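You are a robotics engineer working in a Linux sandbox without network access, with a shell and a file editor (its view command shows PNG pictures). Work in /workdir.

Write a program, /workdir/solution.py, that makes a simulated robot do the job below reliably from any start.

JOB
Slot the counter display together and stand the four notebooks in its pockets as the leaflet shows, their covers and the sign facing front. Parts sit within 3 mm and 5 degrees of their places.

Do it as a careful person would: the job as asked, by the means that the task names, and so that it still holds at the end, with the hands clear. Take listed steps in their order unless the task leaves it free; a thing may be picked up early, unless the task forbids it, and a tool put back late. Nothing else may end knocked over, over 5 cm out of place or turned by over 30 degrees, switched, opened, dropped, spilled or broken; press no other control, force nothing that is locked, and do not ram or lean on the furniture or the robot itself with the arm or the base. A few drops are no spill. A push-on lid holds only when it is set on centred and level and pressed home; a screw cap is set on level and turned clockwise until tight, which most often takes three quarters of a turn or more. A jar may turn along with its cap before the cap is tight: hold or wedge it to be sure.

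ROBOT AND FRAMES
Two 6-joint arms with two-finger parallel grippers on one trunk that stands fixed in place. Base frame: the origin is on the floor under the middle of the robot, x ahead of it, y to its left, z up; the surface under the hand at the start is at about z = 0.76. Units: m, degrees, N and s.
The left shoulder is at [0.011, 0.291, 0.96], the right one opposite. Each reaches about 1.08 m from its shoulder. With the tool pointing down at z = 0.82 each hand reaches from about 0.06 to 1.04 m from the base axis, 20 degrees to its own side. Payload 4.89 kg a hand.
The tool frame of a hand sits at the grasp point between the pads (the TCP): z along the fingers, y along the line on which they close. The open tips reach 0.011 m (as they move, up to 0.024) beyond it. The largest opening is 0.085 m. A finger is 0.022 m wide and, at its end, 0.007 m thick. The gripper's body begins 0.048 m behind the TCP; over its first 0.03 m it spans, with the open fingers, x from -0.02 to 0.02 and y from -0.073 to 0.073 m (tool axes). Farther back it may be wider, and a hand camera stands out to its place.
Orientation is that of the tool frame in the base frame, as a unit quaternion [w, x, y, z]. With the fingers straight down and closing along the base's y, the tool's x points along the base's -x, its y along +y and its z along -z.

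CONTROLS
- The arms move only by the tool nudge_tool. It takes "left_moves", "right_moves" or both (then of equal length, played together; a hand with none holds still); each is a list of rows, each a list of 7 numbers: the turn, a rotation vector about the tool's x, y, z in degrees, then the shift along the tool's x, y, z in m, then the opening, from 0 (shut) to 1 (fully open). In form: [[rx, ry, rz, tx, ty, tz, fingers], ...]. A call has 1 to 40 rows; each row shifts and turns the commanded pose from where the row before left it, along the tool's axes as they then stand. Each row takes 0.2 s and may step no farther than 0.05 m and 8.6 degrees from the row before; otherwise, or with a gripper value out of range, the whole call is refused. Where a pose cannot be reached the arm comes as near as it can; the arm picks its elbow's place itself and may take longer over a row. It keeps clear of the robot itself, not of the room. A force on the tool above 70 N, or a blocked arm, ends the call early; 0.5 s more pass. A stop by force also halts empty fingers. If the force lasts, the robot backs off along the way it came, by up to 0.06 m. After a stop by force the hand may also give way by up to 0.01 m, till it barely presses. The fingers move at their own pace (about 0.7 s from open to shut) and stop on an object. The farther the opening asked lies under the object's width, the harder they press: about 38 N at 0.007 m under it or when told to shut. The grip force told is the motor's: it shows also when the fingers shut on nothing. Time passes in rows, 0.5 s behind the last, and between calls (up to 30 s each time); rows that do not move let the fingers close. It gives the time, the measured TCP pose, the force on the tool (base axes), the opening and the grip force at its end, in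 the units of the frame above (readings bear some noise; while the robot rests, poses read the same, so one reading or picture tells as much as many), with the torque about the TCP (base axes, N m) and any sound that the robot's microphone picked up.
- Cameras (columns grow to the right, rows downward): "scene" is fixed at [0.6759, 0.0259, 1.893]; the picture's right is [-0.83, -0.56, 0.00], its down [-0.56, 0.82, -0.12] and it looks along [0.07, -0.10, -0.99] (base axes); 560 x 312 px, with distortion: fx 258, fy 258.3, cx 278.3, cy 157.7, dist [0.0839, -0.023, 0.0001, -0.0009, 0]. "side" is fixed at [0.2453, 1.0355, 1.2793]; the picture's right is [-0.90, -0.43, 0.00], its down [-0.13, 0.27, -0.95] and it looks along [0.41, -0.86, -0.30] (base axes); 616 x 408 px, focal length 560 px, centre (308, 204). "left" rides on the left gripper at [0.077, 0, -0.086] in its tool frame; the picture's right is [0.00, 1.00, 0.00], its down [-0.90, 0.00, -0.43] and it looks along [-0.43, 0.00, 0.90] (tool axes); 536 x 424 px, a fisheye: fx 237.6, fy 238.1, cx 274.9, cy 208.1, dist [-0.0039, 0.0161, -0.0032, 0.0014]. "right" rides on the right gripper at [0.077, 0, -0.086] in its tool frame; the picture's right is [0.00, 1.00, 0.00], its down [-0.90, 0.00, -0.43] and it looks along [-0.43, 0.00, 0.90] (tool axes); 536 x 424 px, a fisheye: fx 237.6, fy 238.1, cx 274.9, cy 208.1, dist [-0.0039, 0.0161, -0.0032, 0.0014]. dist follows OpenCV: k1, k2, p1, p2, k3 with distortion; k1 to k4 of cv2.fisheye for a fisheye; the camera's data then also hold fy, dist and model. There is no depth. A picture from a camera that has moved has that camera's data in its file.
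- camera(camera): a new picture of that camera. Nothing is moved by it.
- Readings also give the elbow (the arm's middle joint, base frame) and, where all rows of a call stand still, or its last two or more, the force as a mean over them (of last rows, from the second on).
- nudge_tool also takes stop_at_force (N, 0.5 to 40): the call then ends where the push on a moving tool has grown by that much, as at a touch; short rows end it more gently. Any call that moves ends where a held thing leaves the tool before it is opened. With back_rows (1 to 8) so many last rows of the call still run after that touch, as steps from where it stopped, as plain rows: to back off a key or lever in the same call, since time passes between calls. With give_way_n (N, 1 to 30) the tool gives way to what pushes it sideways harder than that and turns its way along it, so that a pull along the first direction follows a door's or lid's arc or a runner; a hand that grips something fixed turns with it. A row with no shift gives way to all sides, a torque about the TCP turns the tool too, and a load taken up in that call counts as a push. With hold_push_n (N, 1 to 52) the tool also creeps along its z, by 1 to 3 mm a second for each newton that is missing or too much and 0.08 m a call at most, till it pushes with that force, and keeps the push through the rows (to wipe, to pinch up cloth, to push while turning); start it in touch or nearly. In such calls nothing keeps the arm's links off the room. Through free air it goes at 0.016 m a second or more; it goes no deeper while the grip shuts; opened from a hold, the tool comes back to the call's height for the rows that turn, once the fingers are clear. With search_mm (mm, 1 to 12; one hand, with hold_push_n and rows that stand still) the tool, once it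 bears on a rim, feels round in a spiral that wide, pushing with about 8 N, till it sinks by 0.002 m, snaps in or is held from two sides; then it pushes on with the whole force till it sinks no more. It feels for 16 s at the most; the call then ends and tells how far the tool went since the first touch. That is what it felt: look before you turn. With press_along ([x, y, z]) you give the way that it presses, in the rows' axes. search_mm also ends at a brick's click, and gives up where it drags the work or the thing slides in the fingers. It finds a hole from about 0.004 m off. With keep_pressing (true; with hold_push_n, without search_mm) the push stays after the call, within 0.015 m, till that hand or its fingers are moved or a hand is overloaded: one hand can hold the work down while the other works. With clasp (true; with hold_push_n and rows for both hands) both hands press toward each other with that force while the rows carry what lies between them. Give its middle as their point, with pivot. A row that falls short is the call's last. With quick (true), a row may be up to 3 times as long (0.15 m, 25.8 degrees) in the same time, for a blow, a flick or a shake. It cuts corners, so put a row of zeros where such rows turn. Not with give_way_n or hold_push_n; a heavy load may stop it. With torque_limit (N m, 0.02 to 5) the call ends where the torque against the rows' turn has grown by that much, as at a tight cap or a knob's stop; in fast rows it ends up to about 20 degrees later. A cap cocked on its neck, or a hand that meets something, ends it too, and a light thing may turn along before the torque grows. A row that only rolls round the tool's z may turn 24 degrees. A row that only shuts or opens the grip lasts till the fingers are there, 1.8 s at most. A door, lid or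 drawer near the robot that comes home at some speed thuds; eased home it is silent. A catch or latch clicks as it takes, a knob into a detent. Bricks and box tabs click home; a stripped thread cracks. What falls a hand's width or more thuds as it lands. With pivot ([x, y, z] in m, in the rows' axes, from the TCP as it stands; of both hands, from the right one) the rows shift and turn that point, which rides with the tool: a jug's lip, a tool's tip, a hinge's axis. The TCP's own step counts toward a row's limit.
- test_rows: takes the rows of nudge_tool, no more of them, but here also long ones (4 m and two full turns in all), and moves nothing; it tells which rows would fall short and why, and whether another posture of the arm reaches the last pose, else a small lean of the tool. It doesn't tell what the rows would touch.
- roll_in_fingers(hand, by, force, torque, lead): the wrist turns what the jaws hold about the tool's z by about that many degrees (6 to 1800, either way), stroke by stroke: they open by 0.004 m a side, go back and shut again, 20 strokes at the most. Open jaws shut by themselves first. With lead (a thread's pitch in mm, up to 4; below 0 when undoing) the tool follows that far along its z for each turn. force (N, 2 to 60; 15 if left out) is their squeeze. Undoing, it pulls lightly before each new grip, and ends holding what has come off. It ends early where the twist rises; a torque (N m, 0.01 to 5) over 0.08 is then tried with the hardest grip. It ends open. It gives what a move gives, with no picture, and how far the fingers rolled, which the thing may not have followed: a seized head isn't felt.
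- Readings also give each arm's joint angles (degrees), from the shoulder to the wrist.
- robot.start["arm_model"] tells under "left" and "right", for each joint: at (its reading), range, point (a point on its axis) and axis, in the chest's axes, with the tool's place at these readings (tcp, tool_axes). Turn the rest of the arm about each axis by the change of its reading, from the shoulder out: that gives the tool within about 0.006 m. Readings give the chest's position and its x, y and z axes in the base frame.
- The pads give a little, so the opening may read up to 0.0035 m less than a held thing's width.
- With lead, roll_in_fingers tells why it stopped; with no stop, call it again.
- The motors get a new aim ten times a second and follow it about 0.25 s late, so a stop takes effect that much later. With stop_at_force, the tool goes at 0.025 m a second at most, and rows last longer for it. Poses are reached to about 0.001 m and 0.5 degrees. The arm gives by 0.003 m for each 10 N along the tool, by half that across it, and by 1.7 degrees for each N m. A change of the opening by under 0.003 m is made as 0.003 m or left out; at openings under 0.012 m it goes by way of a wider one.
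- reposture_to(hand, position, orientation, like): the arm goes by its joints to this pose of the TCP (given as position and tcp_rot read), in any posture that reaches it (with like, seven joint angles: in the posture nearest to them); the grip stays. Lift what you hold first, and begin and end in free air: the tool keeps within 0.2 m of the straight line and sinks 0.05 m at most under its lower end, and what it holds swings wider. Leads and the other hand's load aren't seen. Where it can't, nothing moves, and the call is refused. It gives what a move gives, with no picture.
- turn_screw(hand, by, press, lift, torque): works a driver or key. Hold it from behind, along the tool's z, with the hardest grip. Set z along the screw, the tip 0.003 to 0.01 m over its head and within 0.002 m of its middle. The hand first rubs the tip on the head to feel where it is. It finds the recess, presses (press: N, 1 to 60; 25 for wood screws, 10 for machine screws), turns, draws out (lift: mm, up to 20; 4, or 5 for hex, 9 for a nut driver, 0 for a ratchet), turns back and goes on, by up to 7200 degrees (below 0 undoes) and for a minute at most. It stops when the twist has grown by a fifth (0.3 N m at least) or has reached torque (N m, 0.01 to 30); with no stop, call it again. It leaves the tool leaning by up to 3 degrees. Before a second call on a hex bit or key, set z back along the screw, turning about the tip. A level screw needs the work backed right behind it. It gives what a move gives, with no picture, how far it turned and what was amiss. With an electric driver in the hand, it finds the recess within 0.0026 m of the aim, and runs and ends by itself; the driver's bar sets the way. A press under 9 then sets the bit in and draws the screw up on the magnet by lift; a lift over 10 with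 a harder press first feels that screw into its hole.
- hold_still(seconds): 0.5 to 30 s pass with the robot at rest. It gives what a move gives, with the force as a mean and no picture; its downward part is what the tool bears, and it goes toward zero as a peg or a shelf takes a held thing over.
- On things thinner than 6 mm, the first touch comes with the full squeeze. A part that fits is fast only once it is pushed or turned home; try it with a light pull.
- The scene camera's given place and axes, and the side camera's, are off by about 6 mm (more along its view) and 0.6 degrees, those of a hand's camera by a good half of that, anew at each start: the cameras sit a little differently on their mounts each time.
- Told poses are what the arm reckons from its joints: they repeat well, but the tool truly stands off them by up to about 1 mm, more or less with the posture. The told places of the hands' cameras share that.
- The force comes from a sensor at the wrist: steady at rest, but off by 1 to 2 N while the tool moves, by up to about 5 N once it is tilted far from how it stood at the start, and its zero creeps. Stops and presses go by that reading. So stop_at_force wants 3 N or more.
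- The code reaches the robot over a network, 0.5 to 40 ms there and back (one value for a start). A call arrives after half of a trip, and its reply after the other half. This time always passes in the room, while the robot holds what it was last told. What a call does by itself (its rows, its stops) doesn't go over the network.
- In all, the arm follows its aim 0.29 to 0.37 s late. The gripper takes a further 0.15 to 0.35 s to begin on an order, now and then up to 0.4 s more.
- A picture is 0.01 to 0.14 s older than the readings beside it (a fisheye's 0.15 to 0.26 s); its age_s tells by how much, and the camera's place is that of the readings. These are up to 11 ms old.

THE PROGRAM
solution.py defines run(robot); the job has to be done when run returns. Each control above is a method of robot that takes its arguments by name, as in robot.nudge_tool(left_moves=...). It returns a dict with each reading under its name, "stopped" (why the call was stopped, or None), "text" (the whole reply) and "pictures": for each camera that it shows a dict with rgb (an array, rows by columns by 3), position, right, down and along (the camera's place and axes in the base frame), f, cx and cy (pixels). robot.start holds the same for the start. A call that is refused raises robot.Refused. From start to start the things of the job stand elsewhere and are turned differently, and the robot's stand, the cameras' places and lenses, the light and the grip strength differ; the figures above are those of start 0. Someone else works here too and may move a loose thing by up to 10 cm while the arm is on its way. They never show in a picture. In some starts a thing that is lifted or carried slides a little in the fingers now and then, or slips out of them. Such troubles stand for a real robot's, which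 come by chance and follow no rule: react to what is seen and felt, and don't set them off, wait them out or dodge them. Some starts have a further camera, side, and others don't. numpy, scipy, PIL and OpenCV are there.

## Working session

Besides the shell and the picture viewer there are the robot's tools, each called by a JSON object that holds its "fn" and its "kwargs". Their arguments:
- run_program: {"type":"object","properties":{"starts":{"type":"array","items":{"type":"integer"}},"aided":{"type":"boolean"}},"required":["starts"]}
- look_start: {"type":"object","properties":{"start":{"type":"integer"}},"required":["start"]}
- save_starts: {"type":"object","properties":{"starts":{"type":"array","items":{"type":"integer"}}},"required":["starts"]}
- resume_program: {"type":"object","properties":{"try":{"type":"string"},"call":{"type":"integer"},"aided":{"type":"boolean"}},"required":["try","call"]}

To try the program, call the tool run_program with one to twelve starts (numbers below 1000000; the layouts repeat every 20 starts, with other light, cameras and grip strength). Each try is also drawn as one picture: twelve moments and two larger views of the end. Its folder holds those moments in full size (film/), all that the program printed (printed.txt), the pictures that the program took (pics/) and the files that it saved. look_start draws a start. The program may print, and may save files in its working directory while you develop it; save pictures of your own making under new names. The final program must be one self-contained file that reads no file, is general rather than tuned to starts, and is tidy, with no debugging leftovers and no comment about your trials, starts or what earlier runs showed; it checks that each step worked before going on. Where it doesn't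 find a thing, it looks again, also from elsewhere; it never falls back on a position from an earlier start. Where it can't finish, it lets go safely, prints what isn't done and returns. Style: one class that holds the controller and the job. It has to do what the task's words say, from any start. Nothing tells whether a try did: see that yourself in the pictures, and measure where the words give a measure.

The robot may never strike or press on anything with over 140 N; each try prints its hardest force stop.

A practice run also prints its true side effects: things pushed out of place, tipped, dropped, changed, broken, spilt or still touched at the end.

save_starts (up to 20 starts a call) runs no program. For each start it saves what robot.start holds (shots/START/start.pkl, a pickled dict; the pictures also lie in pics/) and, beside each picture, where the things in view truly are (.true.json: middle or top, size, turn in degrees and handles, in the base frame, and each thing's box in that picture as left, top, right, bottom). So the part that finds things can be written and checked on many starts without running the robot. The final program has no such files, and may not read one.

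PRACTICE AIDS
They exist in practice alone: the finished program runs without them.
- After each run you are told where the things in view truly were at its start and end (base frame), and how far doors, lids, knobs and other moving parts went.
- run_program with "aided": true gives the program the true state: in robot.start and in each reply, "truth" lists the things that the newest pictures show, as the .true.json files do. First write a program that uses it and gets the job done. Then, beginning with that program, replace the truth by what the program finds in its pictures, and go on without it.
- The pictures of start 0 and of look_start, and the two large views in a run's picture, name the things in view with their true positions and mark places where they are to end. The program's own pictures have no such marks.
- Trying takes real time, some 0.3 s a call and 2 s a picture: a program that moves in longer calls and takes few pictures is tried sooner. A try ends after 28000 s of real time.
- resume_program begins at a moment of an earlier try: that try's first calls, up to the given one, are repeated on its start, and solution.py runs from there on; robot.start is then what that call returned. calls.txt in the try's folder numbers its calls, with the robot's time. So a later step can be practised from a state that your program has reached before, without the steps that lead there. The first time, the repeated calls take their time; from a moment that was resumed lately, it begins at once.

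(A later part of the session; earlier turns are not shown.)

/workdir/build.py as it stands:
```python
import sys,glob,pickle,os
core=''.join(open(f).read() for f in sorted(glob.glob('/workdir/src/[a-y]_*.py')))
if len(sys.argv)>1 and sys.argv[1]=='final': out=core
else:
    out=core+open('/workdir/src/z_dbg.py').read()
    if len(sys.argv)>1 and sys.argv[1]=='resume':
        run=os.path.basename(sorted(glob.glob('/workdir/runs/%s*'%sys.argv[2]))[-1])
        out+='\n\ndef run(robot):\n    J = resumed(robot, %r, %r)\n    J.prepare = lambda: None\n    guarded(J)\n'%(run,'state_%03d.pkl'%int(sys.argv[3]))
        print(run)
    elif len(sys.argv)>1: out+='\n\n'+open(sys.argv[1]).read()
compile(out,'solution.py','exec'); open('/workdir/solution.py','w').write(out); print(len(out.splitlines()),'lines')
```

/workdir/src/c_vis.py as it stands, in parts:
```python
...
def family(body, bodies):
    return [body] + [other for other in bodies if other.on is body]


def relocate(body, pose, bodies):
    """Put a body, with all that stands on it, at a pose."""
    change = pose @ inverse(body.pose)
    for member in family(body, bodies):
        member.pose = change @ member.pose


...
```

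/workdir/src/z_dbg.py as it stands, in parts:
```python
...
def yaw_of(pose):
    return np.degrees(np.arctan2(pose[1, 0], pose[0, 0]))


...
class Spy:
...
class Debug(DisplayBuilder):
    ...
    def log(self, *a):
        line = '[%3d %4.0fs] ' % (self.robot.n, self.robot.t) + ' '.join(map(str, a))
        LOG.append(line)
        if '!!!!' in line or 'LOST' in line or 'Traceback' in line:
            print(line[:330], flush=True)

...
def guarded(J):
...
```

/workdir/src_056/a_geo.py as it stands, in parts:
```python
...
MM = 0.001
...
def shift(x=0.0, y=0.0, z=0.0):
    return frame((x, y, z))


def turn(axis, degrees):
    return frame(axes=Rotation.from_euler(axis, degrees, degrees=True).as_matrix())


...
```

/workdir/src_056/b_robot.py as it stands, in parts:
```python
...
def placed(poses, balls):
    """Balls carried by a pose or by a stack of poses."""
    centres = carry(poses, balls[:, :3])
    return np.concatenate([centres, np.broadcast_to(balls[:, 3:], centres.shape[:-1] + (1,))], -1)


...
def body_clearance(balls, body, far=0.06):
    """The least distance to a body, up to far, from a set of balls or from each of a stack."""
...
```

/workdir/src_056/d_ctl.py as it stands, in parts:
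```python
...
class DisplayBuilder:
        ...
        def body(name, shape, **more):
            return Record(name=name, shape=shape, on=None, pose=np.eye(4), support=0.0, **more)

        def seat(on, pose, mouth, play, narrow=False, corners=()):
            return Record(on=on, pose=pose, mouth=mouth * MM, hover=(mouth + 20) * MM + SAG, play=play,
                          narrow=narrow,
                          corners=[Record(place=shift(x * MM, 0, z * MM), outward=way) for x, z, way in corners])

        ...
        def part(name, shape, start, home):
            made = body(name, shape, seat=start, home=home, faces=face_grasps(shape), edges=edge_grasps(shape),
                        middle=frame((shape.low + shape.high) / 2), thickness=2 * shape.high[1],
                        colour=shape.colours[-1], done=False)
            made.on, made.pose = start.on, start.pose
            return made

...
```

```bash
cd /workdir && cat src/z_dbg.py; cat lg.sh; cat t_stats.py
```

```text
# ================================================================ DEBUG APPENDIX (not in the final program)
import os, pickle, sys, time, traceback
np.set_printoptions(precision=2, suppress=True, linewidth=200)
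LOG = []


def all_bodies(J):
    return [J.base] + J.racks + J.parts + [J.leaflet]


def all_seats(J):
    return [s for r in J.racks for s in r.seats] + [p.home for p in J.parts]


def dump_state(J):
    B, S = all_bodies(J), all_seats(J)
    idx = lambda L, x: next((i for i, y in enumerate(L) if y is x), None)
    return dict(bodies=[dict(pose=b.pose.copy(), on=idx(B, b.on), seat=idx(S, getattr(b, 'seat', None)), done=getattr(b, 'done', None), flat=getattr(b, 'play', None) is FLAT_PLAY) for b in B],
                used=[idx(B, b) for b in J.bodies], table=J.table, aim=dict(J.aim), opening=dict(J.opening),
                held={h: v and dict(vars(v), part=idx(B, v.part)) for h, v in J.held.items()},
                mounts={h: m.pose.copy() for h, m in J.mounts.items()},
                reading={k: v for k, v in J.reading.items() if k not in ('pictures', 'truth')})


def load_state(J, d):
    B, S = all_bodies(J), all_seats(J)
    for b, e in zip(B, d['bodies']):
        b.pose, b.on = e['pose'].copy(), None if e['on'] is None else B[e['on']]
        if e['done'] is not None:
            b.seat, b.done = None if e['seat'] is None else S[e['seat']], e['done']
            b.play = FLAT_PLAY if e.get('flat') else FREE_PLAY
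    J.bodies = [B[i] for i in d['used']]
    J.table, J.aim, J.opening, J.reading = d['table'], dict(d['aim']), dict(d['opening']), d['reading']
    J.held = {h: v and Record(**dict(v, part=B[v['part']])) for h, v in d['held'].items()}
    for h in HANDS:
        J.mounts[h].pose = d['mounts'][h].copy()


def yaw_of(pose):
    return np.degrees(np.arctan2(pose[1, 0], pose[0, 0]))


def mmdeg(pose):
    s = to_step(pose)
    return '%s %s' % (s[:3] / MM, s[3:] / DEG)


class Spy:
    def __init__(self, robot):
        self.robot, self.start, self.Refused, self.n, self.truth, self.t = robot, robot.start, robot.Refused, 0, None, 0
        self.known = {}

    def __getattr__(self, name):
        def call(**k):
            r = getattr(self.robot, name)(**k)
            self.n += 1
            self.t = r.get('time', self.t)
            if r.get('truth'):
                self.truth = r['truth']
                for t in self.truth:
                    if 'holder' in t['name'] or 'base' in t['name']:
                        old = self.known.get(t['name'], t)
                        if np.linalg.norm(np.subtract(t['centre'], old['centre'])) > 0.0035 or abs(t['yaw'] - old['yaw']) > 1.5:
                            LOG.append('[%3d %4.0fs] ### MOVED %s %s %s -> %s %s' % (self.n, self.t, t['name'], old['centre'], old['yaw'], t['centre'], t['yaw']))
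                    self.known[t['name']] = t
            return r
        return call


class Debug(DisplayBuilder):
    depth, npic, ncase = 0, 0, 0

    def log(self, *a):
        line = '[%3d %4.0fs] ' % (self.robot.n, self.robot.t) + ' '.join(map(str, a))
        LOG.append(line)
        if '!!!!' in line or 'LOST' in line or 'Traceback' in line:
            print(line[:330], flush=True)

    def case(self, kind, state, **more):
        if hasattr(self, "run_dir"):
            return
        self.ncase += 1
        pickle.dump(dict(kind=kind, before=state, after=dump_state(self), **more), open('case_%03d_%s.pkl' % (self.ncase, kind), 'wb'))

    def look(self, hand):
        view = super().look(hand)
        self.npic += 1
        view.index = self.npic
        lens = dict(view.lens, rgb=cv2.imencode('.png', view.lens['rgb'])[1])
        pickle.dump(dict(lens=lens, hand=hand, balls=view.balls, truth=self.robot.truth), open('view_%03d.pkl' % self.npic, 'wb'))
        return view

    def send(self, paths, **options):
        r = super().send(paths, **options)
        self.watch(paths)
        for hand, poses in paths.items():
            e = inverse(poses[-1]) @ self.tool(hand)
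            d, a = apart(poses[-1], self.tool(hand))
            lines = [l for l in self.reading['text'].split('\n') if l.split(':')[0] not in self.reading and l.strip()]
            if getattr(self, 'tipping', None) and len(paths) == 2:
                self.log('  arc', hand, self.force(hand), (r or '')[:50], self.tool(hand)[:3, 3] / MM, self.where(self.tipping))
            elif (r and not (options.get('stop_at_force') and 'changed by' in r and (self.held[hand] or not self.opening[hand]))) or (not r and (d > 2.5 * MM or a > 0.8)) or lines:
                self.log('  send', hand, len(poses), {k: v for k, v in options.items() if k != 'press_along'}, 'err', mmdeg(e), 'F', self.force(hand), 'gap %.1f' % (self.gap(hand) / MM), (r or '')[:110], [l[:200] for l in lines if not r or r not in l])
        return r

    def watch(self, paths):
        seen = self.__dict__.setdefault('seen', {})
        for t in self.robot.truth or []:
            if 'display notebook' in t['name']:
                part = next(p for p in self.parts if p.name.split()[0] == t['name'].split()[0])
                old = seen.get(t['name'])
                if old and (np.linalg.norm(np.subtract(t['centre'], old['centre'])) > 0.0025 or abs(t.get('tilt', 0) - old.get('tilt', 0)) > 1.5) and part.on:
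                    room = {h: body_clearance(self.robot_balls(h), part, 0.3) / MM for h in HANDS}
                    self.log('### NUDGED', part.name, old['centre'], old.get('tilt'), '->', t['centre'], t.get('tilt'), list(paths), 'room %.0f %.0f' % tuple(room.values()))
                    old = None
                seen[t['name']] = (old or t) if part.on else None

    def versus(self, body):
        if not self.robot.truth:
            return ''
        key = body.name.replace('rack', 'holder').split()
        c = carry(body.pose, (body.shape.low + body.shape.high) / 2)
        T = [t for t in self.robot.truth if key[-1] in t['name'] and (key[0] in t['name'] or key[-1] == 'cheek') and ('holder' in t['name']) == ('holder' in key)]
        if not T:
            return ''
        t = min(T, key=lambda t: np.linalg.norm(c - t['centre']))
        return 'vs truth %s yaw %.1f tilt %s' % ((c - t['centre']) / MM, (yaw_of(body.pose) - t['yaw'] + 45) % 90 - 45, t.get('tilt'))

    def find(self, views, body, near=None):
        s = dump_state(self)
        r = super().find(views, body, near)
        self.case('find', s, views=[v.index for v in views], body=body.name, near=near)
        self.log('find', body.name, 'score %.2f' % r, body.pose[:3, 3] / MM, '%.1f' % yaw_of(body.pose), self.versus(body), 'case', self.ncase)
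        return r

    def locate(self, views, body):
        s, p = dump_state(self), body.pose
        r = super().locate(views, body)
        self.case('locate', s, views=[v.index for v in views], body=body.name)
        m = family(body, self.bodies)
        self.log('locate', body.name, r, 'agree', agreement(views, m, self.bodies, np.eye(4)[None])[:, 0], 'sup', np.array([b.support for b in m]), 'moved', mmdeg(inverse(p) @ body.pose), self.versus(body), 'case', self.ncase)
        return r

    def calibrate(self, hand):
        s, n = dump_state(self), self.npic
        try:
            return super().calibrate(hand)
        finally:
            self.case('calibrate', s, views=list(range(n + 1, self.npic + 1)), hand=hand)
            self.log('calibrate', hand, mmdeg(self.mounts[hand].pose), 'base', self.base.pose[:3, 3] / MM, 'sup %.2f' % self.base.support, self.versus(self.base), 'case', self.ncase)

    def measure_hold(self, hand, seat):
        s, n, hold = dump_state(self), self.npic, self.held[hand]
        p, b = hold.pose, seat.on.pose
        try:
            super().measure_hold(hand, seat)
        finally:
            self.case('hold', s, views=list(range(n + 1, self.npic + 1)), hand=hand, seat=[i for i, x in enumerate(all_seats(self)) if x is seat][0])
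            part = hold.part
            self.log('hold', part.name, 'vs seat', mmdeg(inverse(seat.on.pose @ seat.pose) @ part.pose), '| in hand', mmdeg(inverse(p) @ hold.pose), '| holder', mmdeg(inverse(b) @ seat.on.pose), 'sup %.2f %.2f' % (part.support, seat.on.support), 'case', self.ncase)

    def lower(self, hand, seat, level, force):
        f, part = self.force(hand), self.held[hand].part
        super().lower(hand, seat, level, force)
        self.log('lower', force, 'vs seat', mmdeg(inverse(seat.on.pose @ seat.pose) @ part.pose), 'dF', self.force(hand) - f)

    def pressing_way(self, hand, part, corner, rise):
        w = super().pressing_way(hand, part, corner, rise)
        joints, ease = solve_joints(self.arms[hand], w)
        self.log('way', hand, part.name, 'z', w[2][:3, 2], 'y', w[2][:3, 1], 'tip', carry(inverse(self.base.pose) @ w[2], (0, 0, finger_tip(0))) / MM, 'room', self.clearances(hand, joints, 0.0, self.robot_balls(OTHER[hand]), part).min(1) / MM)
        return w

    def draw_out(self, hand, seat):
        f = self.held[hand].unloaded
        super().draw_out(hand, seat)
        self.log('draw_out', bool(self.held[hand]), 'dF', self.force(hand) - f)

    def straighten(self, part):
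        line = (part.name, mmdeg(inverse(part.seat.on.pose @ part.seat.pose) @ part.pose), self.versus(part))
        r = super().straighten(part)
        self.log('!!! straightened' if r else 'left alone', *line)
        return r

    def press(self, tools, force):
        r = super().press(tools, force)
        self.log('press', force / MM, r / MM, *['%s %.1f d %s F %s' % (h, (inverse(t) @ self.tool(h))[2, 3] / t[2, 2] / MM, (self.tool(h) - t)[:2, 3] / MM, self.force(h)) for h, t in tools.items()], (self.reading['stopped'] or '')[:34])
        return r

    def seated(self, views, part):
        s = dump_state(self)
        r = super().seated(views, part)
        self.case('seated', s, views=[v.index for v in views], body=part.name)
        self.log('seated', part.name, r, mmdeg(inverse(part.seat.on.pose @ part.seat.pose) @ part.pose), 'sup %.2f' % part.support, self.versus(part), 'case', self.ncase)
        return r

    def finals(self, word):
        self.robot.camera(camera='scene')
        T = self.robot.truth or []
        T = T + [t for k, t in self.robot.known.items() if all(u['name'] != k for u in T)]
        B = [t for t in T if t['name'] == 'display base']
        for p in self.parts if B else []:
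            home = shift(*B[0]['centre'][:2], TABLE) @ turn('z', B[0]['yaw'] + 90) @ p.home.pose
            c = carry(home, (p.shape.low + p.shape.high) / 2)
            t = min(T, key=lambda t: np.linalg.norm(c - t['centre']) + (p.name.split()[-1] not in t['name']))
            self.log(word, p.name, (t['centre'] - c) / MM, 'tilt', t.get('tilt'), t['foot_top_z'])

    def settle(self):
        pickle.dump(dump_state(self), open('state_%03d.pkl' % self.robot.n, 'wb'))
        self.log('=== SETTLE')
        self.finals('before')
        super().settle()

    def get_past(self, hand, seat):
        r = super().get_past(hand, seat)
        self.log('!!! get_past', r)
        return r

    def grip(self, part, plan):
        hand = plan.hand
        try:
            super().grip(part, plan)
        except RuntimeError:
            self.log('missed gap %.1f' % (self.gap(hand) / MM))
            raise
        g = self.held[hand].grasp
        self.log('grip', hand, 'x %d z %d lean %d flip %d' % (g[0, 3] / MM, (g[2, 3] - part.shape.high[2]) / MM, round(np.degrees(np.arctan2(g[0, 2], -g[2, 2]))), g[1, 1] < 0), 'gap %.1f force %s' % (self.gap(hand) / MM, self.reading[hand + '_grasp_force']), 'final', plan.final)

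    def hunt(self, views, part, spot):
        s = dump_state(self)
        r = super().hunt(views, part, spot)
        self.case('trace', s, views=[v.index for v in views], body=part.name, spot=spot)
        pickle.dump(dump_state(self), open('state_%03d.pkl' % self.robot.n, 'wb'))
        self.log('!!! hunt', part.name, r, 'at', (part.pose @ part.middle)[:3, 3] / MM, 'normal', part.pose[:3, 1], 'up', part.pose[:3, 2], 'sup %.2f' % part.support, self.versus(part), 'case', self.ncase)
        return r

    def sight(self, views, part):
        s, p = dump_state(self), part.pose @ part.middle
        r = super().sight(views, part)
        if True:
            self.case('sight', s, views=[v.index for v in views], body=part.name)
            self.log('sight', r, part.name, mmdeg(inverse(p) @ part.pose @ part.middle), 'match %.2f sup %.2f' % (self.match(views, [part]), part.support), self.versus(part), 'case', self.ncase)
        return r

    def tip_up(self, part, plan):
        self.log('!!! tip_up', plan.hand, 'along', plan.tipping.hinge[:3, 0], 'cost %.2f' % plan.cost, 'final', plan.grip.final, 'stop z', plan.stop[0][:3, 2], 'y', plan.stop[0][:3, 1], 'push z', plan.push[0][:3, 2], 'y', plan.push[0][:3, 1])
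        self.tipping = part
        try:
            super().tip_up(part, plan)
        finally:
            self.tipping = None

    def where(self, part):
        key = part.name.split()
        T = [t for t in self.robot.truth or [] if key[-1] in t['name'] and (key[0] in t['name'] or key[-1] == 'cheek') and 'holder' not in t['name']]
        t = T and min(T, key=lambda t: np.linalg.norm((part.pose @ part.middle)[:3, 3] - t['centre']))
        return t and (t['centre'], t.get('tilt'), t['yaw'], t['foot_top_z'])

    def touch_down(self, hand, tool, clear):
        super().touch_down(hand, tool, clear)
        self.log('touch_down', hand, (self.tool(hand) - tool)[:3, 3] / MM, self.force(hand))

    def take(self, part, plan):
        self.log('take', plan.hand, 'edges' if plan.kind.sink else 'faces', 'F', self.force('left'), self.force('right'))
        super().take(part, plan)

    def drag(self, plan):
        self.log('!!! drag', plan.hand, plan.start[:3, 3] / MM, plan.start[:3, 2], plan.start[:3, 1], plan.step / MM, plan.press)
        super().drag(plan)

    def hand_over(self, giver, seat):
        pickle.dump(dump_state(self), open('state_%03d.pkl' % self.robot.n, 'wb'))
        self.log('!!! hand_over from', giver)
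        super().hand_over(giver, seat)

    def move(self, part, seat):
        pickle.dump(dump_state(self), open('state_%03d.pkl' % self.robot.n, 'wb'))
        plan = self.plan_grasp(part, seat)
        g = getattr(plan, 'grasp', np.eye(4))
        self.log('=== MOVE', part.name, 'to', seat.on.name, getattr(plan, 'hand', None), 'x %d z %d lean %d flip %d cost %.2f' % (g[0, 3] / MM, (g[2, 3] - part.shape.high[2]) / MM, round(np.degrees(np.arctan2(g[0, 2], -g[2, 2]))), g[1, 1] < 0, plan.cost))
        try:
            return super().move(part, seat)
        except Exception as e:
            self.log('!!! FAIL', repr(e))
            raise


def guarded(J):
    try:
        J.work()
    except Exception:
        J.log(traceback.format_exc())
    pickle.dump(dump_state(J), open('state_end.pkl', 'wb'))
    try:
        J.finals('final')
    except Exception:
        print(traceback.format_exc())
    J.log('END')
    sys.stdout.flush()
    open('log.txt', 'w').write('\n'.join(LOG) + '\n')


def run(robot):
    pickle.dump({k: v for k, v in robot.start.items()}, open('start.pkl', 'wb'))
    guarded(Debug(Spy(robot)))


def resumed(robot, run, state):
    start = pickle.load(open('/workdir/runs/%s/start.pkl' % run, 'rb'))
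    spy = Spy(robot)
    spy.start = start
    J = Debug(spy)
    pickle.dump(start, open('start.pkl', 'wb'))
    d = pickle.load(open('/workdir/runs/%s/%s' % (run, state), 'rb'))
    load_state(J, d.get('after', d))
    if state.startswith('state_') and state[6:9].isdigit():
        spy.n = int(state[6:9])
    return J
#!/bin/bash
# lg.sh RUN FROM TO [pattern]: log lines between two calls
awk -v a=$2 -v b=$3 '{n=substr($0,2,4)+0} n>=a && n<=b' /workdir/runs/$1/log.txt | grep -E "${4:-.}" | sed -E 's/ +/ /g; s/\[ /[/g; s/ \]/]/g' | cut -c1-${W:-230}
import glob,re,sys,numpy as np
pat=sys.argv[1:] or ['02']
names=['left cheek','middle cheek','right cheek','low panel','medium panel','tall panel','sign','green notebook','red notebook','purple notebook','orange notebook']
for d in sorted(sum([glob.glob('/workdir/runs/%s*/log.txt'%p) for p in pat],[])):
    L=open(d).read()
    row=[];worst=0
    for n in names:
        m=re.search(r'final %s \[(.*?)\] tilt (\S+)'%n,L)
        if not m: break
        v=np.array(m[1].split(),float); worst=max(worst,np.linalg.norm(v))
        row.append('%4.1f,%4.1f,%4.1f t%s'%(*v,m[2]) if np.abs(v).max()<9 else '      ---       ')
    else:
        print(d.split('/')[-2].ljust(12),'%5.1f'%worst,'|'.join(row))
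```

```bash
cd /workdir && cat src/a_geo.py
```

```text
"""Slot the counter display together and stand the four notebooks in its pockets.

The kit is modelled as extruded outlines. The hand cameras are calibrated on the display's
base; racks and parts are found by their colours and measured by their edges. One hand
sets each part while the other watches, and every step is checked in new pictures.
"""
from functools import lru_cache
from itertools import chain, islice, product
from types import SimpleNamespace as Record

import cv2
import numpy as np
from scipy.sparse.csgraph import dijkstra
from scipy.spatial import KDTree
from scipy.spatial.distance import cdist
from scipy.spatial.transform import Rotation

MM = 0.001
DEG = np.pi / 180
HANDS = ("left", "right")
OTHER = {"left": "right", "right": "left"}
SIDE = {"left": 1, "right": -1}
TABLE = 0.76
FULL_GAP = 0.0853
FINGER_ROOM = 13 * MM
UP = np.array([0.0, 0.0, 1.0])


# ---------------------------------------------------------------- poses

def frame(place=(0, 0, 0), axes=None):
    pose = np.eye(4)
    pose[:3, 3] = place
    if axes is not None:
        pose[:3, :3] = axes
    return pose


def shift(x=0.0, y=0.0, z=0.0):
    return frame((x, y, z))


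def turn(axis, degrees):
    return frame(axes=Rotation.from_euler(axis, degrees, degrees=True).as_matrix())


def inverse(pose):
    return np.linalg.inv(pose)


def carry(pose, points):
    """Points moved by a pose, or by each pose of a stack."""
    if pose.ndim == 3:
        return points @ pose[:, :3, :3].transpose(0, 2, 1) + pose[:, None, :3, 3]
    return np.asarray(points) @ pose[:3, :3].T + pose[:3, 3]


def to_pose(step):
    """Pose (or stack of poses) from shifts followed by rotation vectors."""
    step = np.asarray(step, float)
    pose = np.zeros(step.shape[:-1] + (4, 4))
    pose[..., :3, :3] = Rotation.from_rotvec(step[..., 3:]).as_matrix()
    pose[..., :3, 3] = step[..., :3]
    pose[..., 3, 3] = 1
    return pose


def to_step(pose):
    return np.r_[pose[:3, 3], Rotation.from_matrix(pose[:3, :3]).as_rotvec()]


def apart(first, second):
    """Distance (m) and angle (degrees) between two poses."""
    step = to_step(inverse(first) @ second)
    return np.linalg.norm(step[:3]), np.linalg.norm(step[3:]) / DEG


def turned(poses, pose):
    """Angles (radians) by which each pose of a stack is turned from one pose."""
    return np.arccos(np.clip((np.sum(poses[:, :3, :3] * pose[:3, :3], (1, 2)) - 1) / 2, -1, 1))


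def between(first, second, share):
    return first @ to_pose(to_step(inverse(first) @ second) * share)


def unit(vectors):
    return vectors / (np.linalg.norm(vectors, axis=-1, keepdims=True) + 1e-12)


def spread(shifts, turns):
    """Six standard deviations from mm and degrees."""
    return np.r_[np.broadcast_to(shifts, 3) * MM, np.broadcast_to(turns, 3) * DEG]


def lattice(*axes):
    return np.stack(np.meshgrid(*axes, indexing="ij"), -1).reshape(-1, len(axes))


def around(limit, step):
    count = int(round(limit / step))
    return np.arange(-count, count + 1) * step


def middles(low, high, step):
    count = max(1, int(round((high - low) / step)))
    return low + (np.arange(count) + 0.5) * (high - low) / count


DOWN = frame(axes=np.diag([-1.0, 1.0, -1.0]))
STILL = np.eye(4)[None]


# ---------------------------------------------------------------- shapes

CELL = 0.25 * MM
RIM = 12
SKIN = 5 * MM


def solid(outline, y0, y1):
    """An outline in x and z (counter-clockwise) extruded along y, with its distance field."""
    low, high = outline.min(0), outline.max(0)
    field = None
    if len(outline) > 4:
        size = np.ceil((high - low) / CELL).astype(int) + 2 * RIM + 1
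        mask = np.zeros(size[::-1], np.uint8)
        cv2.fillPoly(mask, [np.round((outline - low) / CELL).astype(np.int32) + RIM], 1)
        outside = cv2.distanceTransform(1 - mask, cv2.DIST_L2, 5)
        field = (outside - np.maximum(cv2.distanceTransform(mask, cv2.DIST_L2, 5) - 1, 0)) * CELL
    return Record(low=np.array([low[0], y0, low[1]]), high=np.array([high[0], y1, high[1]]),
                  field=field)


def outline_distance(block, x, z):
    rows, columns = block.field.shape
    column = np.clip((x - block.low[0]) / CELL + RIM + 0.5, 0, columns - 1).astype(int)
    row = np.clip((z - block.low[2]) / CELL + RIM + 0.5, 0, rows - 1).astype(int)
    return block.field[row, column]


def solid_distance(block, points):
    beyond = np.maximum(block.low - points, points - block.high)
    flat = np.maximum(beyond[..., 0], beyond[..., 2])
    if block.field is not None:
        flat = np.maximum(flat, outline_distance(block, points[..., 0], points[..., 2]))
    corner = np.hypot(np.maximum(beyond[..., 0], 0), np.maximum(beyond[..., 2], 0))
    flat = np.where(flat > 0, np.maximum(flat, corner), flat)
    across = beyond[..., 1]
    return (np.hypot(np.maximum(flat, 0), np.maximum(across, 0))
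            + np.minimum(np.maximum(flat, across), 0))


def edge_samples(start, end, normal, other_normal, step=3 * MM):
    """Rows of point, direction and the two faces' normals along one edge."""
    start, end = np.asarray(start, float), np.asarray(end, float)
    length = np.linalg.norm(end - start)
    way = (end - start) / length
    return [[start + way * along, way, normal, other_normal]
            for along in middles(0.5 * MM, length - 0.5 * MM, step)]


def prism(outline_mm, y0_mm, y1_mm, colour, rim_colour=None):
    """A shape: solids, samples along the edges, and coloured samples on the faces."""
    outline, y0, y1 = np.array(outline_mm, float) * MM, y0_mm * MM, y1_mm * MM
    block = solid(outline, y0, y1)
    block.colour = colour
    corners = np.insert(outline, 1, 0, axis=1)
    ways = unit(np.roll(corners, -1, 0) - corners)
    outward = np.stack([ways[:, 2], ways[:, 1], -ways[:, 0]], 1)
    across = np.array([0.0, 1.0, 0.0])
    edges, skin, colours = [], [], []
    for i, (a, b) in enumerate(zip(corners, np.roll(corners, -1, 0))):
        edges += edge_samples(a + y0 * across, b + y0 * across, outward[i], -across)
        edges += edge_samples(a + y1 * across, b + y1 * across, outward[i], across)
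        if outward[i] @ ways[i - 1] > 0.3:
            edges += edge_samples(a + y0 * across, a + y1 * across, outward[i], outward[i - 1])
        for along, y in lattice(middles(0, np.linalg.norm(b - a), SKIN), middles(y0, y1, SKIN)):
            skin.append([a + along * ways[i] + y * across, outward[i]])
            colours.append(rim_colour or colour)
    for x, z in lattice(middles(block.low[0], block.high[0], SKIN),
                        middles(block.low[2], block.high[2], SKIN)):
        if block.field is None or outline_distance(block, x, z) < -MM:
            skin += [[(x, y0, z), -across], [(x, y1, z), across]]
            colours += [colour, colour]
    return Record(solids=[block], low=block.low, high=block.high, edges=np.array(edges),
                  skin=np.array(skin), colours=np.array(colours), two_tone=rim_colour is not None,
                  prints=[])


def box(x, y, z, colour, rim_colour=None):
    return prism([(x[0], z[0]), (x[1], z[0]), (x[1], z[1]), (x[0], z[1])], *y, colour, rim_colour)


def patch(x, y, z):
    """Points on a printed patch of a face."""
    return lattice(middles(*x, 2), [y], middles(*z, 2)) * MM


def joined(*shapes):
    return Record(solids=[block for shape in shapes for block in shape.solids],
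                  low=np.min([shape.low for shape in shapes], 0),
                  high=np.max([shape.high for shape in shapes], 0),
                  edges=np.concatenate([shape.edges for shape in shapes]),
                  skin=np.concatenate([shape.skin for shape in shapes]),
                  colours=np.concatenate([shape.colours for shape in shapes]), two_tone=False)


# ---------------------------------------------------------------- the kit (mm)

BASE_TOP = 20
RISER_TOP = 50
TAB = 16
HALF_SLOT = 2.3
CHEEK_PLACES = (103, 0, -103)
CHEEK_SLOTS = {"low panel": (-32, 20), "medium panel": (-16, 28), "tall panel": (0, 36),
               "sign": (30, 40)}
PANEL_HEIGHTS = {"low panel": 55, "medium panel": 80, "tall panel": 105, "sign": 225}
# A little ahead of its pocket's middle a notebook has no room to stay leaning.
POCKETS = {"green": (-24.25, -51.5, BASE_TOP), "red": (-24.25, 51.5, BASE_TOP),
           "purple": (-8.25, -51.5, RISER_TOP), "orange": (-8.25, 51.5, RISER_TOP)}
RACK_FLOOR = 8


def base_shape():
    shape = joined(box((-60, 60), (-125, 125), (0, BASE_TOP), "blue"),
                   box((-11.8, -4.2), (14.5, 88.5), (BASE_TOP, RISER_TOP), "wood"),
                   box((-11.8, -4.2), (-88.5, -14.5), (BASE_TOP, RISER_TOP), "wood"))
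    slots = []
    for y in CHEEK_PLACES:
        corners = MM * np.array([(-25.3, y - HALF_SLOT, BASE_TOP), (25.3, y - HALF_SLOT, BASE_TOP),
                                 (25.3, y + HALF_SLOT, BASE_TOP), (-25.3, y + HALF_SLOT, BASE_TOP)])
        for a, b in zip(corners, np.roll(corners, -1, 0)):
            slots += edge_samples(a, b, UP, UP)
    shape.edges = np.concatenate([shape.edges[shape.edges[:, 0, 2] > 5 * MM], slots])
    return shape


def cheek_shape():
    def top(x):
        return min(96, 50 + 0.762 * (x + 46))

    outline = [(-46, TAB), (-25, TAB), (-25, 4), (-22.5, 0), (22.5, 0), (25, 4), (25, TAB),
               (46, TAB), (46, 92), (44, 96)]
    for x, depth in reversed(CHEEK_SLOTS.values()):
        back, front = x + HALF_SLOT, x - HALF_SLOT
        outline += [(back + 2, top(back)), (back, top(back) - 4), (back, TAB + depth),
                    (front, TAB + depth), (front, top(front) - 4), (front - 2, top(front))]
    return prism(outline + [(-44, 50), (-46, 46)], -2, 2, "wood")


def panel_shape(name):
    height, depth = PANEL_HEIGHTS[name], CHEEK_SLOTS[name][1]
    outline = [(-118, 4), (-116, 0)]
    for x in sorted(CHEEK_PLACES):
        left, right = x - HALF_SLOT, x + HALF_SLOT
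        outline += [(left - 2, 0), (left, 4), (left, depth), (right, depth), (right, 4),
                    (right + 2, 0)]
    outline += [(116, 0), (118, 4), (118, height - 6), (112, height), (-112, height),
                (-118, height - 6)]
    shape = prism(outline, -2, 2, "blue" if name == "sign" else "white")
    shape.prints = [patch((-90, 10), -2, (186, 210))] if name == "sign" else []
    return shape


def notebook_shape(colour):
    """A notebook; on the left its covers end within the spiral."""
    shape = box((-47, 47), (-3.5, 3.5), (0, 146), colour, "white")
    spine = [edge_samples((-41.5 * MM, 3.5 * MM * side, 0), (-41.5 * MM, 3.5 * MM * side, 0.146),
                          (0, side, 0), (0, side, 0)) for side in (-1, 1)]
    shape.edges = np.concatenate([shape.edges[shape.edges[:, 0, 0] > -38 * MM], *spine])
    shape.colours[shape.skin[:, 0, 0] < -38 * MM] = "any"
    shape.prints = [patch((2, 38), -3.5, (11, 21)), patch((-22, 28), 3.5, (113, 129)),
                    patch((-44, -38), -3.5, (8, 138)), patch((-44, -38), 3.5, (8, 138))]
    return shape


def leaflet_shape():
    """The leaning leaflet on its foot; only its face is looked for."""
    shape = prism([(0, 0), (200, 0), (156, 268), (152, 270), (0, 6)], -210, 210, "cream")
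    face = np.array([-0.866, 0.0, 0.5])
    shape.edges = shape.edges[(shape.edges[:, 2:] @ face).max(1) > 0.99]
    on_face = np.nonzero(shape.skin[:, 1] @ face > 0.99)[0][::3]
    shape.skin, shape.colours = shape.skin[on_face], shape.colours[on_face]
    return shape


def rack_shape(half_width, half_length, height, seats, half_gap):
    """A wooden floor with blocks between the seats."""
    walls = [seats[0] - 15] + [y + s * half_gap for y in seats for s in (-1, 1)] + [seats[-1] + 15]
    floor = box((-half_width, half_width), (-half_length, half_length), (0, RACK_FLOOR), "wood")
    return joined(floor, *[box((-half_width, half_width), ends, (RACK_FLOOR, height), "wood")
                           for ends in zip(walls[::2], walls[1::2])])
```

```bash
cd /workdir && cat > x50.py <<'EOF'
class Mover(Debug):
    """Falsifies the believed place of a rack or the base, as if someone had moved it."""
    fuse = None

    def falsify(self, body, why):
        for _ in range(200):
            r, a = self.rng.uniform(0.03, 0.1), self.rng.uniform(0, 2 * np.pi)
            pose = shift(r * np.cos(a), r * np.sin(a)) @ body.pose @ turn('z', self.rng.uniform(-10, 10))
            balls = placed(pose, np.insert(body.shape.skin[::15, 0], 3, 0.0, 1))
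            fam = family(body, self.bodies)
            if min(body_clearance(balls, o) for o in self.bodies if all(o is not m for m in fam)) > 0.01:
                break
        self.log('!!! FALSIFY', why, body.name, (pose - body.pose)[:2, 3] / MM, '%.1f' % (yaw_of(pose) - yaw_of(body.pose)))
        relocate(body, pose, self.bodies)
        self.fuse = None

    def move(self, part, seat):
        if not hasattr(part, 'drawn'):
            part.drawn = True
            self.fuse = self.rng.choice(['look', 'before', 'base']) if self.rng.random() < 0.4 else None
        return super().move(part, seat)

    def approach(self, part, seat):
        if self.fuse == 'look':
            self.falsify(part.on, 'look')
        return super().approach(part, seat)

    def come_before(self, part, plan):
        if self.fuse == 'before' and part.on:
            self.falsify(part.on, 'before')
        return super().come_before(part, plan)

    def insert(self, hand, seat):
        if self.fuse == 'base':
            self.falsify(seat.on, 'insert')
        return super().insert(hand, seat)


def run(robot):
    pickle.dump({k: v for k, v in robot.start.items()}, open('start.pkl', 'wb'))
    J = Mover(Spy(robot))
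    J.rng = np.random.default_rng(int(abs(robot.start['pictures']['scene']['position'][0]) * 1e5))
    guarded(J)
EOF
python3 build.py x50.py; grep -n "def relocate" -A12 src/*.py
```

```text
2737 lines
src/c_vis.py:122:def relocate(body, pose, bodies):
src/c_vis.py-123-    """Put a body, with all that stands on it, at a pose."""
src/c_vis.py-124-    change = pose @ inverse(body.pose)
src/c_vis.py-125-    for member in family(body, bodies):
src/c_vis.py-126-        member.pose = change @ member.pose
src/c_vis.py-127-
src/c_vis.py-128-
src/c_vis.py-129-def seen_edges(view, body, bodies, limit=None):
src/c_vis.py-130-    """Visible edge samples of a body: points, pixels, normals in the picture, and weights."""
src/c_vis.py-131-    edges = body.shape.edges
src/c_vis.py-132-    edges = edges[::1 + len(edges) // limit] if limit else edges
src/c_vis.py-133-    eye = eye_of(view)
src/c_vis.py-134-    points = carry(body.pose, edges[:, 0])
```

{"fn": "run_program", "kwargs": {"starts": [138,139,140,141], "aided": true}}

```text
start 138: the program ran to its end; ended at 1164 s after 439 calls; force stops 0; side effects: none; picture: runs/057_start138/film.png
truly, at the start (base frame, m): plywood cheek middle [0.753, -0.178, 0.816], turned -82.0 degrees; plywood cheek middle [0.759, -0.217, 0.816], turned -82.0 degrees; plywood cheek middle [0.764, -0.257, 0.816], turned -82.0 degrees; low cross panel middle [0.617, 0.321, 0.795], turned -78.0 degrees; medium cross panel middle [0.666, 0.331, 0.808], turned -78.0 degrees; tall cross panel middle [0.715, 0.341, 0.82], turned -78.0 degrees; display sign middle [0.761, 0.35, 0.881], turned -78.0 degrees; green display notebook middle [0.634, -0.364, 0.841], turned -105.0 degrees; purple display notebook middle [0.682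, -0.376, 0.841], turned -105.0 degrees; red display notebook middle [0.731, -0.389, 0.841], turned -105.0 degrees; orange display notebook middle [0.779, -0.401, 0.841], turned -105.0 degrees; panel holder middle [0.69, 0.336, 0.775], turned -78.0 degrees; notebook holder middle [0.707, -0.383, 0.781], turned -105.0 degrees; display base middle [0.8, 0.02, 0.785], turned -90.0 degrees; cheek holder middle [0.759, -0.217, 0.773], turned -82.0 degrees
truly, at the end (base frame, m): plywood cheek middle [0.8, 0.12, 0.812], turned -90.0 degrees; plywood cheek middle [0.8, 0.018, 0.812], turned -90.0 degrees; plywood cheek middle [0.8, -0.085, 0.812], turned -90.0 degrees; low cross panel middle [0.768, 0.018, 0.808], turned -90.0 degrees; medium cross panel middle [0.784, 0.018, 0.82], turned -90.0 degrees; tall cross panel middle [0.8, 0.018, 0.833], turned -90.0 degrees; display sign middle [0.83, 0.018, 0.893], turned -90.0 degrees; green display notebook middle [0.776, -0.033, 0.853], turned -90.0 degrees; purple display notebook middle [0.792, -0.033, 0.883], turned -90.0 degrees; red display notebook middle [0.774, 0.07, 0.853], turned -90.0 degrees; orange display notebook middle [0.792, 0.069, 0.883], turned -90.0 degrees; panel holder middle [0.69, 0.336, 0.775], turned -78.0 degrees; notebook holder middle [0.706, -0.382, 0.781], turned -105.0 degrees
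The display is complete.

start 139: the program ran to its end; ended at 265 s after 91 calls; force stops 0; side effects: none; picture: runs/057_start139/film.png
truly, at the start (base frame, m): plywood cheek middle [0.738, -0.207, 0.816], turned -97.0 degrees; plywood cheek middle [0.733, -0.247, 0.816], turned -97.0 degrees; plywood cheek middle [0.728, -0.286, 0.816], turned -97.0 degrees; low cross panel middle [0.615, 0.262, 0.795], turned -91.0 degrees; medium cross panel middle [0.665, 0.261, 0.808], turned -91.0 degrees; tall cross panel middle [0.715, 0.261, 0.82], turned -91.0 degrees; display sign middle [0.762, 0.26, 0.881], turned -91.0 degrees; green display notebook middle [0.709, -0.431, 0.841], turned -82.0 degrees; purple display notebook middle [0.759, -0.424, 0.841], turned -82.0 degrees; red display notebook middle [0.808, -0.417, 0.841], turned -82.0 degrees; orange display notebook middle [0.858, -0.409, 0.841], turned -82.0 degrees; panel holder middle [0.69, 0.261, 0.775], turned -91.0 degrees; display base middle [0.8, -0.03, 0.785], turned -90.0 degrees; cheek holder middle [0.733, -0.247, 0.773], turned -97.0 degrees
truly, at the end (base frame, m): plywood cheek middle [0.8, 0.073, 0.812], turned -90.0 degrees; plywood cheek middle [0.732, -0.248, 0.816], turned -98.0 degrees; plywood cheek middle [0.728, -0.287, 0.816], turned -97.0 degrees; low cross panel middle [0.615, 0.262, 0.795], turned -91.0 degrees; medium cross panel middle [0.665, 0.261, 0.808], turned -91.0 degrees; tall cross panel middle [0.715, 0.261, 0.82], turned -91.0 degrees; display sign middle [0.762, 0.26, 0.881], turned -91.0 degrees; green display notebook middle [0.709, -0.431, 0.841], turned -82.0 degrees; purple display notebook middle [0.759, -0.424, 0.841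], turned -82.0 degrees; red display notebook middle [0.808, -0.417, 0.841], turned -82.0 degrees; orange display notebook middle [0.858, -0.409, 0.841], turned -82.0 degrees; panel holder middle [0.69, 0.261, 0.775], turned -91.0 degrees
the right hand finds no free way; trying again
the right hand finds no free way; trying again
the right hand finds no free way; trying again
the right hand finds no free way; trying again
the right hand finds no free way; trying again
Giving up: the right hand finds no free way.
Not in place: middle cheek, right cheek, low panel, medium panel, tall panel, green notebook, red notebook, purple notebook, orange notebook, sign

start 140: the program ran to its end; ended at 1451 s after 512 calls; force stops 0; side effects: none; picture: runs/057_start140/film.png
truly, at the start (base frame, m): plywood cheek middle [0.843, -0.259, 0.816], turned -106.0 degrees; plywood cheek middle [0.832, -0.298, 0.816], turned -106.0 degrees; plywood cheek middle [0.82, -0.336, 0.816], turned -106.0 degrees; low cross panel middle [0.751, 0.201, 0.795], turned -62.0 degrees; medium cross panel middle [0.795, 0.224, 0.808], turned -62.0 degrees; tall cross panel middle [0.839, 0.247, 0.82], turned -62.0 degrees; display sign middle [0.881, 0.269, 0.881], turned -62.0 degrees; green display notebook middle [0.722, -0.474, 0.841], turned -103.0 degrees; purple display notebook middle [0.77, -0.485, 0.841], turned -103.0 degrees; red display notebook middle [0.819, -0.496, 0.841], turned -103.0 degrees; orange display notebook middle [0.868, -0.507, 0.841], turned -103.0 degrees; notebook holder middle [0.795, -0.49, 0.781], turned -103.0 degrees; cheek holder middle [0.832, -0.298, 0.773], turned -106.0 degrees
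truly, at the end (base frame, m): plywood cheek middle [0.85, 0.022, 0.812], turned -91.0 degrees; plywood cheek middle [0.849, -0.081, 0.812], turned -91.0 degrees; plywood cheek middle [0.848, -0.184, 0.812], turned -91.0 degrees; low cross panel middle [0.817, -0.081, 0.808], turned -91.0 degrees; medium cross panel middle [0.833, -0.081, 0.82], turned -91.0 degrees; tall cross panel middle [0.849, -0.081, 0.833], turned -91.0 degrees; display sign middle [0.879, -0.082, 0.893], turned -91.0 degrees; green display notebook middle [0.825, -0.132, 0.853], turned -91.0 degrees; purple display notebook middle [0.841, -0.133, 0.883], turned -91.0 degrees; red display notebook middle [0.826, -0.028, 0.853], turned -91.0 degrees; orange display notebook middle [0.841, -0.03, 0.883], turned -91.0 degrees
the right cheek left the fingers; trying again
The display is complete.

start 141: the program ran to its end; ended at 1263 s after 478 calls; force stops 0; side effects: none; picture: runs/057_start141/film.png
truly, at the start (base frame, m): plywood cheek middle [0.716, -0.226, 0.816], turned -121.0 degrees; plywood cheek middle [0.695, -0.26, 0.816], turned -121.0 degrees; plywood cheek middle [0.674, -0.294, 0.816], turned -121.0 degrees; low cross panel middle [0.63, 0.297, 0.795], turned -91.0 degrees; medium cross panel middle [0.68, 0.296, 0.808], turned -91.0 degrees; tall cross panel middle [0.73, 0.295, 0.82], turned -91.0 degrees; display sign middle [0.777, 0.294, 0.881], turned -91.0 degrees; green display notebook middle [0.739, -0.404, 0.841], turned -107.0 degrees; purple display notebook middle [0.787, -0.419, 0.841], turned -107.0 degrees; red display notebook middle [0.834, -0.434, 0.841], turned -107.0 degrees; orange display notebook middle [0.882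, -0.449, 0.841], turned -107.0 degrees; notebook holder middle [0.811, -0.426, 0.781], turned -107.0 degrees; cheek holder middle [0.695, -0.26, 0.773], turned -121.0 degrees; panel holder middle [0.705, 0.295, 0.775], turned -91.0 degrees
truly, at the end (base frame, m): plywood cheek middle [0.75, 0.07, 0.812], turned -90.0 degrees; plywood cheek middle [0.75, -0.033, 0.812], turned -90.0 degrees; plywood cheek middle [0.75, -0.136, 0.812], turned -90.0 degrees; low cross panel middle [0.718, -0.033, 0.808], turned -90.0 degrees; medium cross panel middle [0.734, -0.033, 0.82], turned -90.0 degrees; tall cross panel middle [0.75, -0.033, 0.833], turned -90.0 degrees; display sign middle [0.781, -0.033, 0.893], turned -90.0 degrees; green display notebook middle [0.725, -0.085, 0.853], turned -90.0 degrees; purple display notebook middle [0.742, -0.085, 0.883], turned -90.0 degrees; red display notebook middle [0.725, 0.019, 0.853], turned -90.0 degrees; orange display notebook middle [0.742, 0.019, 0.883], turned -90.0 degrees; panel holder middle [0.705, 0.295, 0.775], turned -91.0 degrees; cheek holder middle [0.695, -0.261, 0.773], turned -122.0 degrees
the left hand was stopped on its way: stopped in row 8 (left hand): the force on the tool changed by as much as was asked; the commanded pose now lies on the row's line, as far along as the tool got; trying again
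the sign left the fingers; trying again
The display is complete.
```

```bash
cd /workdir && grep -H '!!!\|###' runs/057*/log.txt | sed -E 's/ +/ /g' | cut -c1-230; python3 t_stats.py 057; ./lg.sh 057_start139 60 100
```

```text
runs/057_start138/log.txt:[ 44 114s] !!! FALSIFY insert base [50.19 -9.23] 9.6
runs/057_start138/log.txt:[163 437s] !!! FALSIFY before panel rack [ 17.86 -96.59] -6.9
runs/057_start138/log.txt:[199 547s] !!! FALSIFY before panel rack [ 33.48 -32.04] -0.2
runs/057_start138/log.txt:[289 780s] !!! FALSIFY before notebook rack [-59.61 34.46] -6.4
runs/057_start138/log.txt:[314 841s] !!! get_past True
runs/057_start139/log.txt:[ 76 198s] !!! FALSIFY insert base [75.18 37.68] -8.8
runs/057_start139/log.txt:[ 76 198s] !!! FAIL LookupError('the right hand finds no free way')
runs/057_start139/log.txt:[ 76 198s] !!! FAIL LookupError('the right hand finds no free way')
runs/057_start139/log.txt:[ 76 198s] !!! FAIL LookupError('the right hand finds no free way')
runs/057_start139/log.txt:[ 76 198s] !!! FAIL LookupError('the right hand finds no free way')
runs/057_start139/log.txt:[ 76 198s] !!! FAIL LookupError('the right hand finds no free way')
runs/057_start139/log.txt:[ 76 198s] !!! FAIL LookupError('the right hand finds no free way')
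runs/057_start140/log.txt:[ 63 164s] !!! FALSIFY look cheek rack [ 73.65 -43.36] -1.9
runs/057_start140/log.txt:[106 265s] !!! FAIL RuntimeError('the right cheek left the fingers')
runs/057_start140/log.txt:[118 296s] !!! hunt right cheek False at [ 819.79 -335.17 861.82] normal [ 0.28 0.96 -0.01] up [0. 0.01 1. ] sup 0.14 vs truth [113.79 -32.17 70.82] yaw -0.4 tilt 143 case 27
runs/057_start140/log.txt:[135 357s] !!! hunt right cheek False at [ 819.79 -335.17 861.82] normal [ 0.28 0.96 -0.01] up [0. 0.01 1. ] sup 0.06 vs truth [113.79 -32.17 70.82] yaw -0.4 tilt 143 case 30
runs/057_start140/log.txt:[154 424s] !!! hunt right cheek False at [ 819.79 -335.17 861.82] normal [ 0.28 0.96 -0.01] up [0. 0.01 1. ] sup 0.04 vs truth [113.79 -32.17 70.82] yaw -0.4 tilt 143 case 33
runs/057_start140/log.txt:[167 480s] !!! hunt right cheek True at [ 706.26 -303.13 789.93] normal [ 0.27 0.96 -0. ] up [-0.58 0.16 -0.8 ] sup 0.79 vs truth [ 0.26 -0.13 -1.07] yaw -0.0 tilt 143 case 36
runs/057_start140/log.txt:[179 540s] !!! hand_over from right
runs/057_start140/log.txt:[217 657s] !!! FALSIFY look panel rack [-74.02 11.21] -5.3
runs/057_start140/log.txt:[365 1073s] !!! FALSIFY insert base [-30.56 -9.8 ] 5.3
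runs/057_start140/log.txt:[467 1334s] ### NUDGED orange notebook [0.841, -0.03, 0.883] 0 -> [0.838, -0.03, 0.883] 2 ['left'] room 19 220
runs/057_start140/log.txt:[495 1411s] ### NUDGED orange notebook [0.838, -0.03, 0.883] 2 -> [0.841, -0.03, 0.883] 0 ['left', 'right'] room 10 113
runs/057_start141/log.txt:[132 335s] !!! FALSIFY before panel rack [ 73.39 -40.08] -8.3
runs/057_start141/log.txt:[134 344s] !!! FAIL RuntimeError("the left hand was stopped on its way: stopped in row 8 (left hand): the force on the tool changed by as much as was asked; the commanded pose now lies on the row's line, 
runs/057_start141/log.txt:[213 572s] !!! FALSIFY insert panel rack [-39. -31.9] 4.6
runs/057_start141/log.txt:[266 708s] !!! FALSIFY look notebook rack [-41.69 3. ] 5.4
runs/057_start141/log.txt:[343 910s] !!! get_past True
runs/057_start141/log.txt:[379 996s] !!! get_past False
runs/057_start141/log.txt:[404 1055s] !!! FAIL RuntimeError('the sign left the fingers')
runs/057_start141/log.txt:[417 1093s] !!! hunt sign True at [629.67 291.8 880.47] normal [ 1. -0.02 0. ] up [-0. 0. 1.] sup 0.78 vs truth [-0.33 -0.2 0.47] yaw -0.1 tilt 0 case 75
057_start138   1.8  0.0,-1.0, 0.0 t2| 0.0, 0.0, 0.0 t1| 0.0, 0.0, 0.0 t1| 0.0, 0.0, 0.5 t1| 0.0, 0.0,-0.0 t1| 0.0, 0.0, 0.5 t1|-0.0, 0.0, 0.5 t0| 0.2, 0.5, 0.0 t0|-1.8, 0.5, 0.0 t0| 0.2, 0.5, 0.0 t0| 0.2,-0.5, 0.0 t0
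057_start139 438.5  0.0,-0.0, 0.0 t0|      ---       |      ---       |      ---       |      ---       |      ---       |      ---       |      ---       |      ---       |      ---       |      ---       
057_start140   1.3 -0.8, 0.0, 0.0 t1| 0.0, 0.0, 0.0 t1| 0.8,-0.0, 0.0 t1|-0.0,-0.6, 0.5 t2|-0.0,-0.3,-0.0 t1| 0.0, 0.0, 0.5 t1| 0.0,-0.5, 0.5 t0| 1.1, 0.1, 0.0 t0| 0.3, 1.1, 0.0 t0| 1.1,-0.7, 0.0 t0|-0.7,-0.6, 0.0 t0
057_start141   1.7  0.0,-1.0, 0.0 t1| 0.0,-1.0, 0.0 t1| 0.0,-1.0, 0.0 t1| 0.0,-1.0, 0.5 t2| 0.0,-1.0,-0.0 t1| 0.0,-1.0, 0.5 t1| 1.0,-1.0, 0.5 t1|-0.8,-1.5, 0.0 t0|-0.8,-0.5, 0.0 t0| 0.2,-1.5, 0.0 t0| 0.2,-0.5, 0.0 t0
[63 168s] send right 12 {'stop_at_force': 40} err [-1.08 0.68 -6.05] [-0.01 -0.62 -0.1] F [-1.5 -1. 10.7] gap 0.0 []
[63 168s] press [0. 0. -9.] [-2.81] right -2.8 d [-0.21 0.67] F [-1.5 -1. 10.7] 
[65 172s] === MOVE middle cheek to base right x 12 z -7 lean 0 flip 0 cost 0.13
[69 180s] locate cheek rack True agree [0.93 0.58] sup [0.51 0.57 0.64] moved [-0.52 -0.94 -0.35] [0. -0.04 -0.12] vs truth [-2.34 0.44 -1.21] yaw -0.2 tilt 0 case 16
[72 188s] locate cheek rack True agree [0.94 0.64] sup [0.49 0.81 0.65] moved [0.17 -0.26 0.47] [0.01 0.01 0.01] vs truth [-2.2 0.16 -0.75] yaw -0.2 tilt 0 case 17
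[75 194s] grip right x 12 z -7 lean 0 flip 0 gap 3.9 force 35.6 final True
[76 198s] !!! FALSIFY insert base [75.18 37.68] -8.8
[76 198s] !!! FAIL LookupError('the right hand finds no free way')
[76 198s] === MOVE middle cheek to base right x 6 z -15 lean 30 flip 0 cost 0.33
[76 198s] !!! FAIL LookupError('the right hand finds no free way')
[76 198s] === MOVE middle cheek to base right x 6 z -15 lean 30 flip 0 cost 0.33
[76 198s] !!! FAIL LookupError('the right hand finds no free way')
[76 198s] === MOVE middle cheek to base right x 6 z -15 lean 30 flip 0 cost 0.33
[76 198s] !!! FAIL LookupError('the right hand finds no free way')
[76 198s] === MOVE middle cheek to base right x 6 z -15 lean 30 flip 0 cost 0.33
[76 198s] !!! FAIL LookupError('the right hand finds no free way')
[76 198s] === MOVE middle cheek to base right x 6 z -15 lean 30 flip 0 cost 0.33
[76 198s] !!! FAIL LookupError('the right hand finds no free way')
[81 240s] hold middle cheek vs seat [-0.25 0.33 64.15] [0.18 0.1 0.18] | in hand [-0.46 -0.28 0.36] [-0.05 0.22 0.21] | holder [-0.25 0.19 -0.36] [0. 0. 0.01] sup 0.68 0.51 case 18
[84 243s] hold middle cheek vs seat [-0.28 0.55 20.9] [0.31 0.18 -0.3] | in hand [-0.07 -0.14 0.3] [0.12 0.06 -0.01] | holder [0.18 -0.16 0.45] [-0.01 -0.02 0.] sup 0.67 0.47 case 19
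[85 246s] lower 4 vs seat [-0.34 0.24 8.7] [0.31 0.18 -0.3] dF [0.1 0.3 0.3]
[86 248s] lower 4 vs seat [-0.24 0.26 0.5] [0.31 0.18 -0.3] dF [0.2 -0.7 0.7]
[91 265s] final left cheek [0. -0. 0.] tilt 0 [0.764, 0.86]
[91 265s] final middle cheek [0. 103. 0.] tilt 0 [0.764, 0.86]
[91 265s] final right cheek [-68. -115. 4.] tilt 0 [0.768, 0.864]
[91 265s] final low panel [-53. 291. 12.5] tilt 0 [0.768, 0.873]
[91 265s] final medium panel [-69. 291. -0.] tilt 0 [0.768, 0.873]
[91 265s] final tall panel [-85. 291. -12.5] tilt 0 [0.768, 0.873]
[91 265s] final green notebook [32.25 -335.5 -12.] tilt 0 [0.768, 0.914]
[91 265s] final red notebook [82.25 -430.5 -12.] tilt 0 [0.768, 0.914]
[91 265s] final purple notebook [66.25 -327.5 -42.] tilt 0 [0.768, 0.914]
[91 265s] final orange notebook [66.25 -430.5 -42.] tilt 0 [0.768, 0.914]
[91 265s] final sign [-68. 290. -11.5] tilt 2 [0.768, 0.993]
[91 265s] END
```

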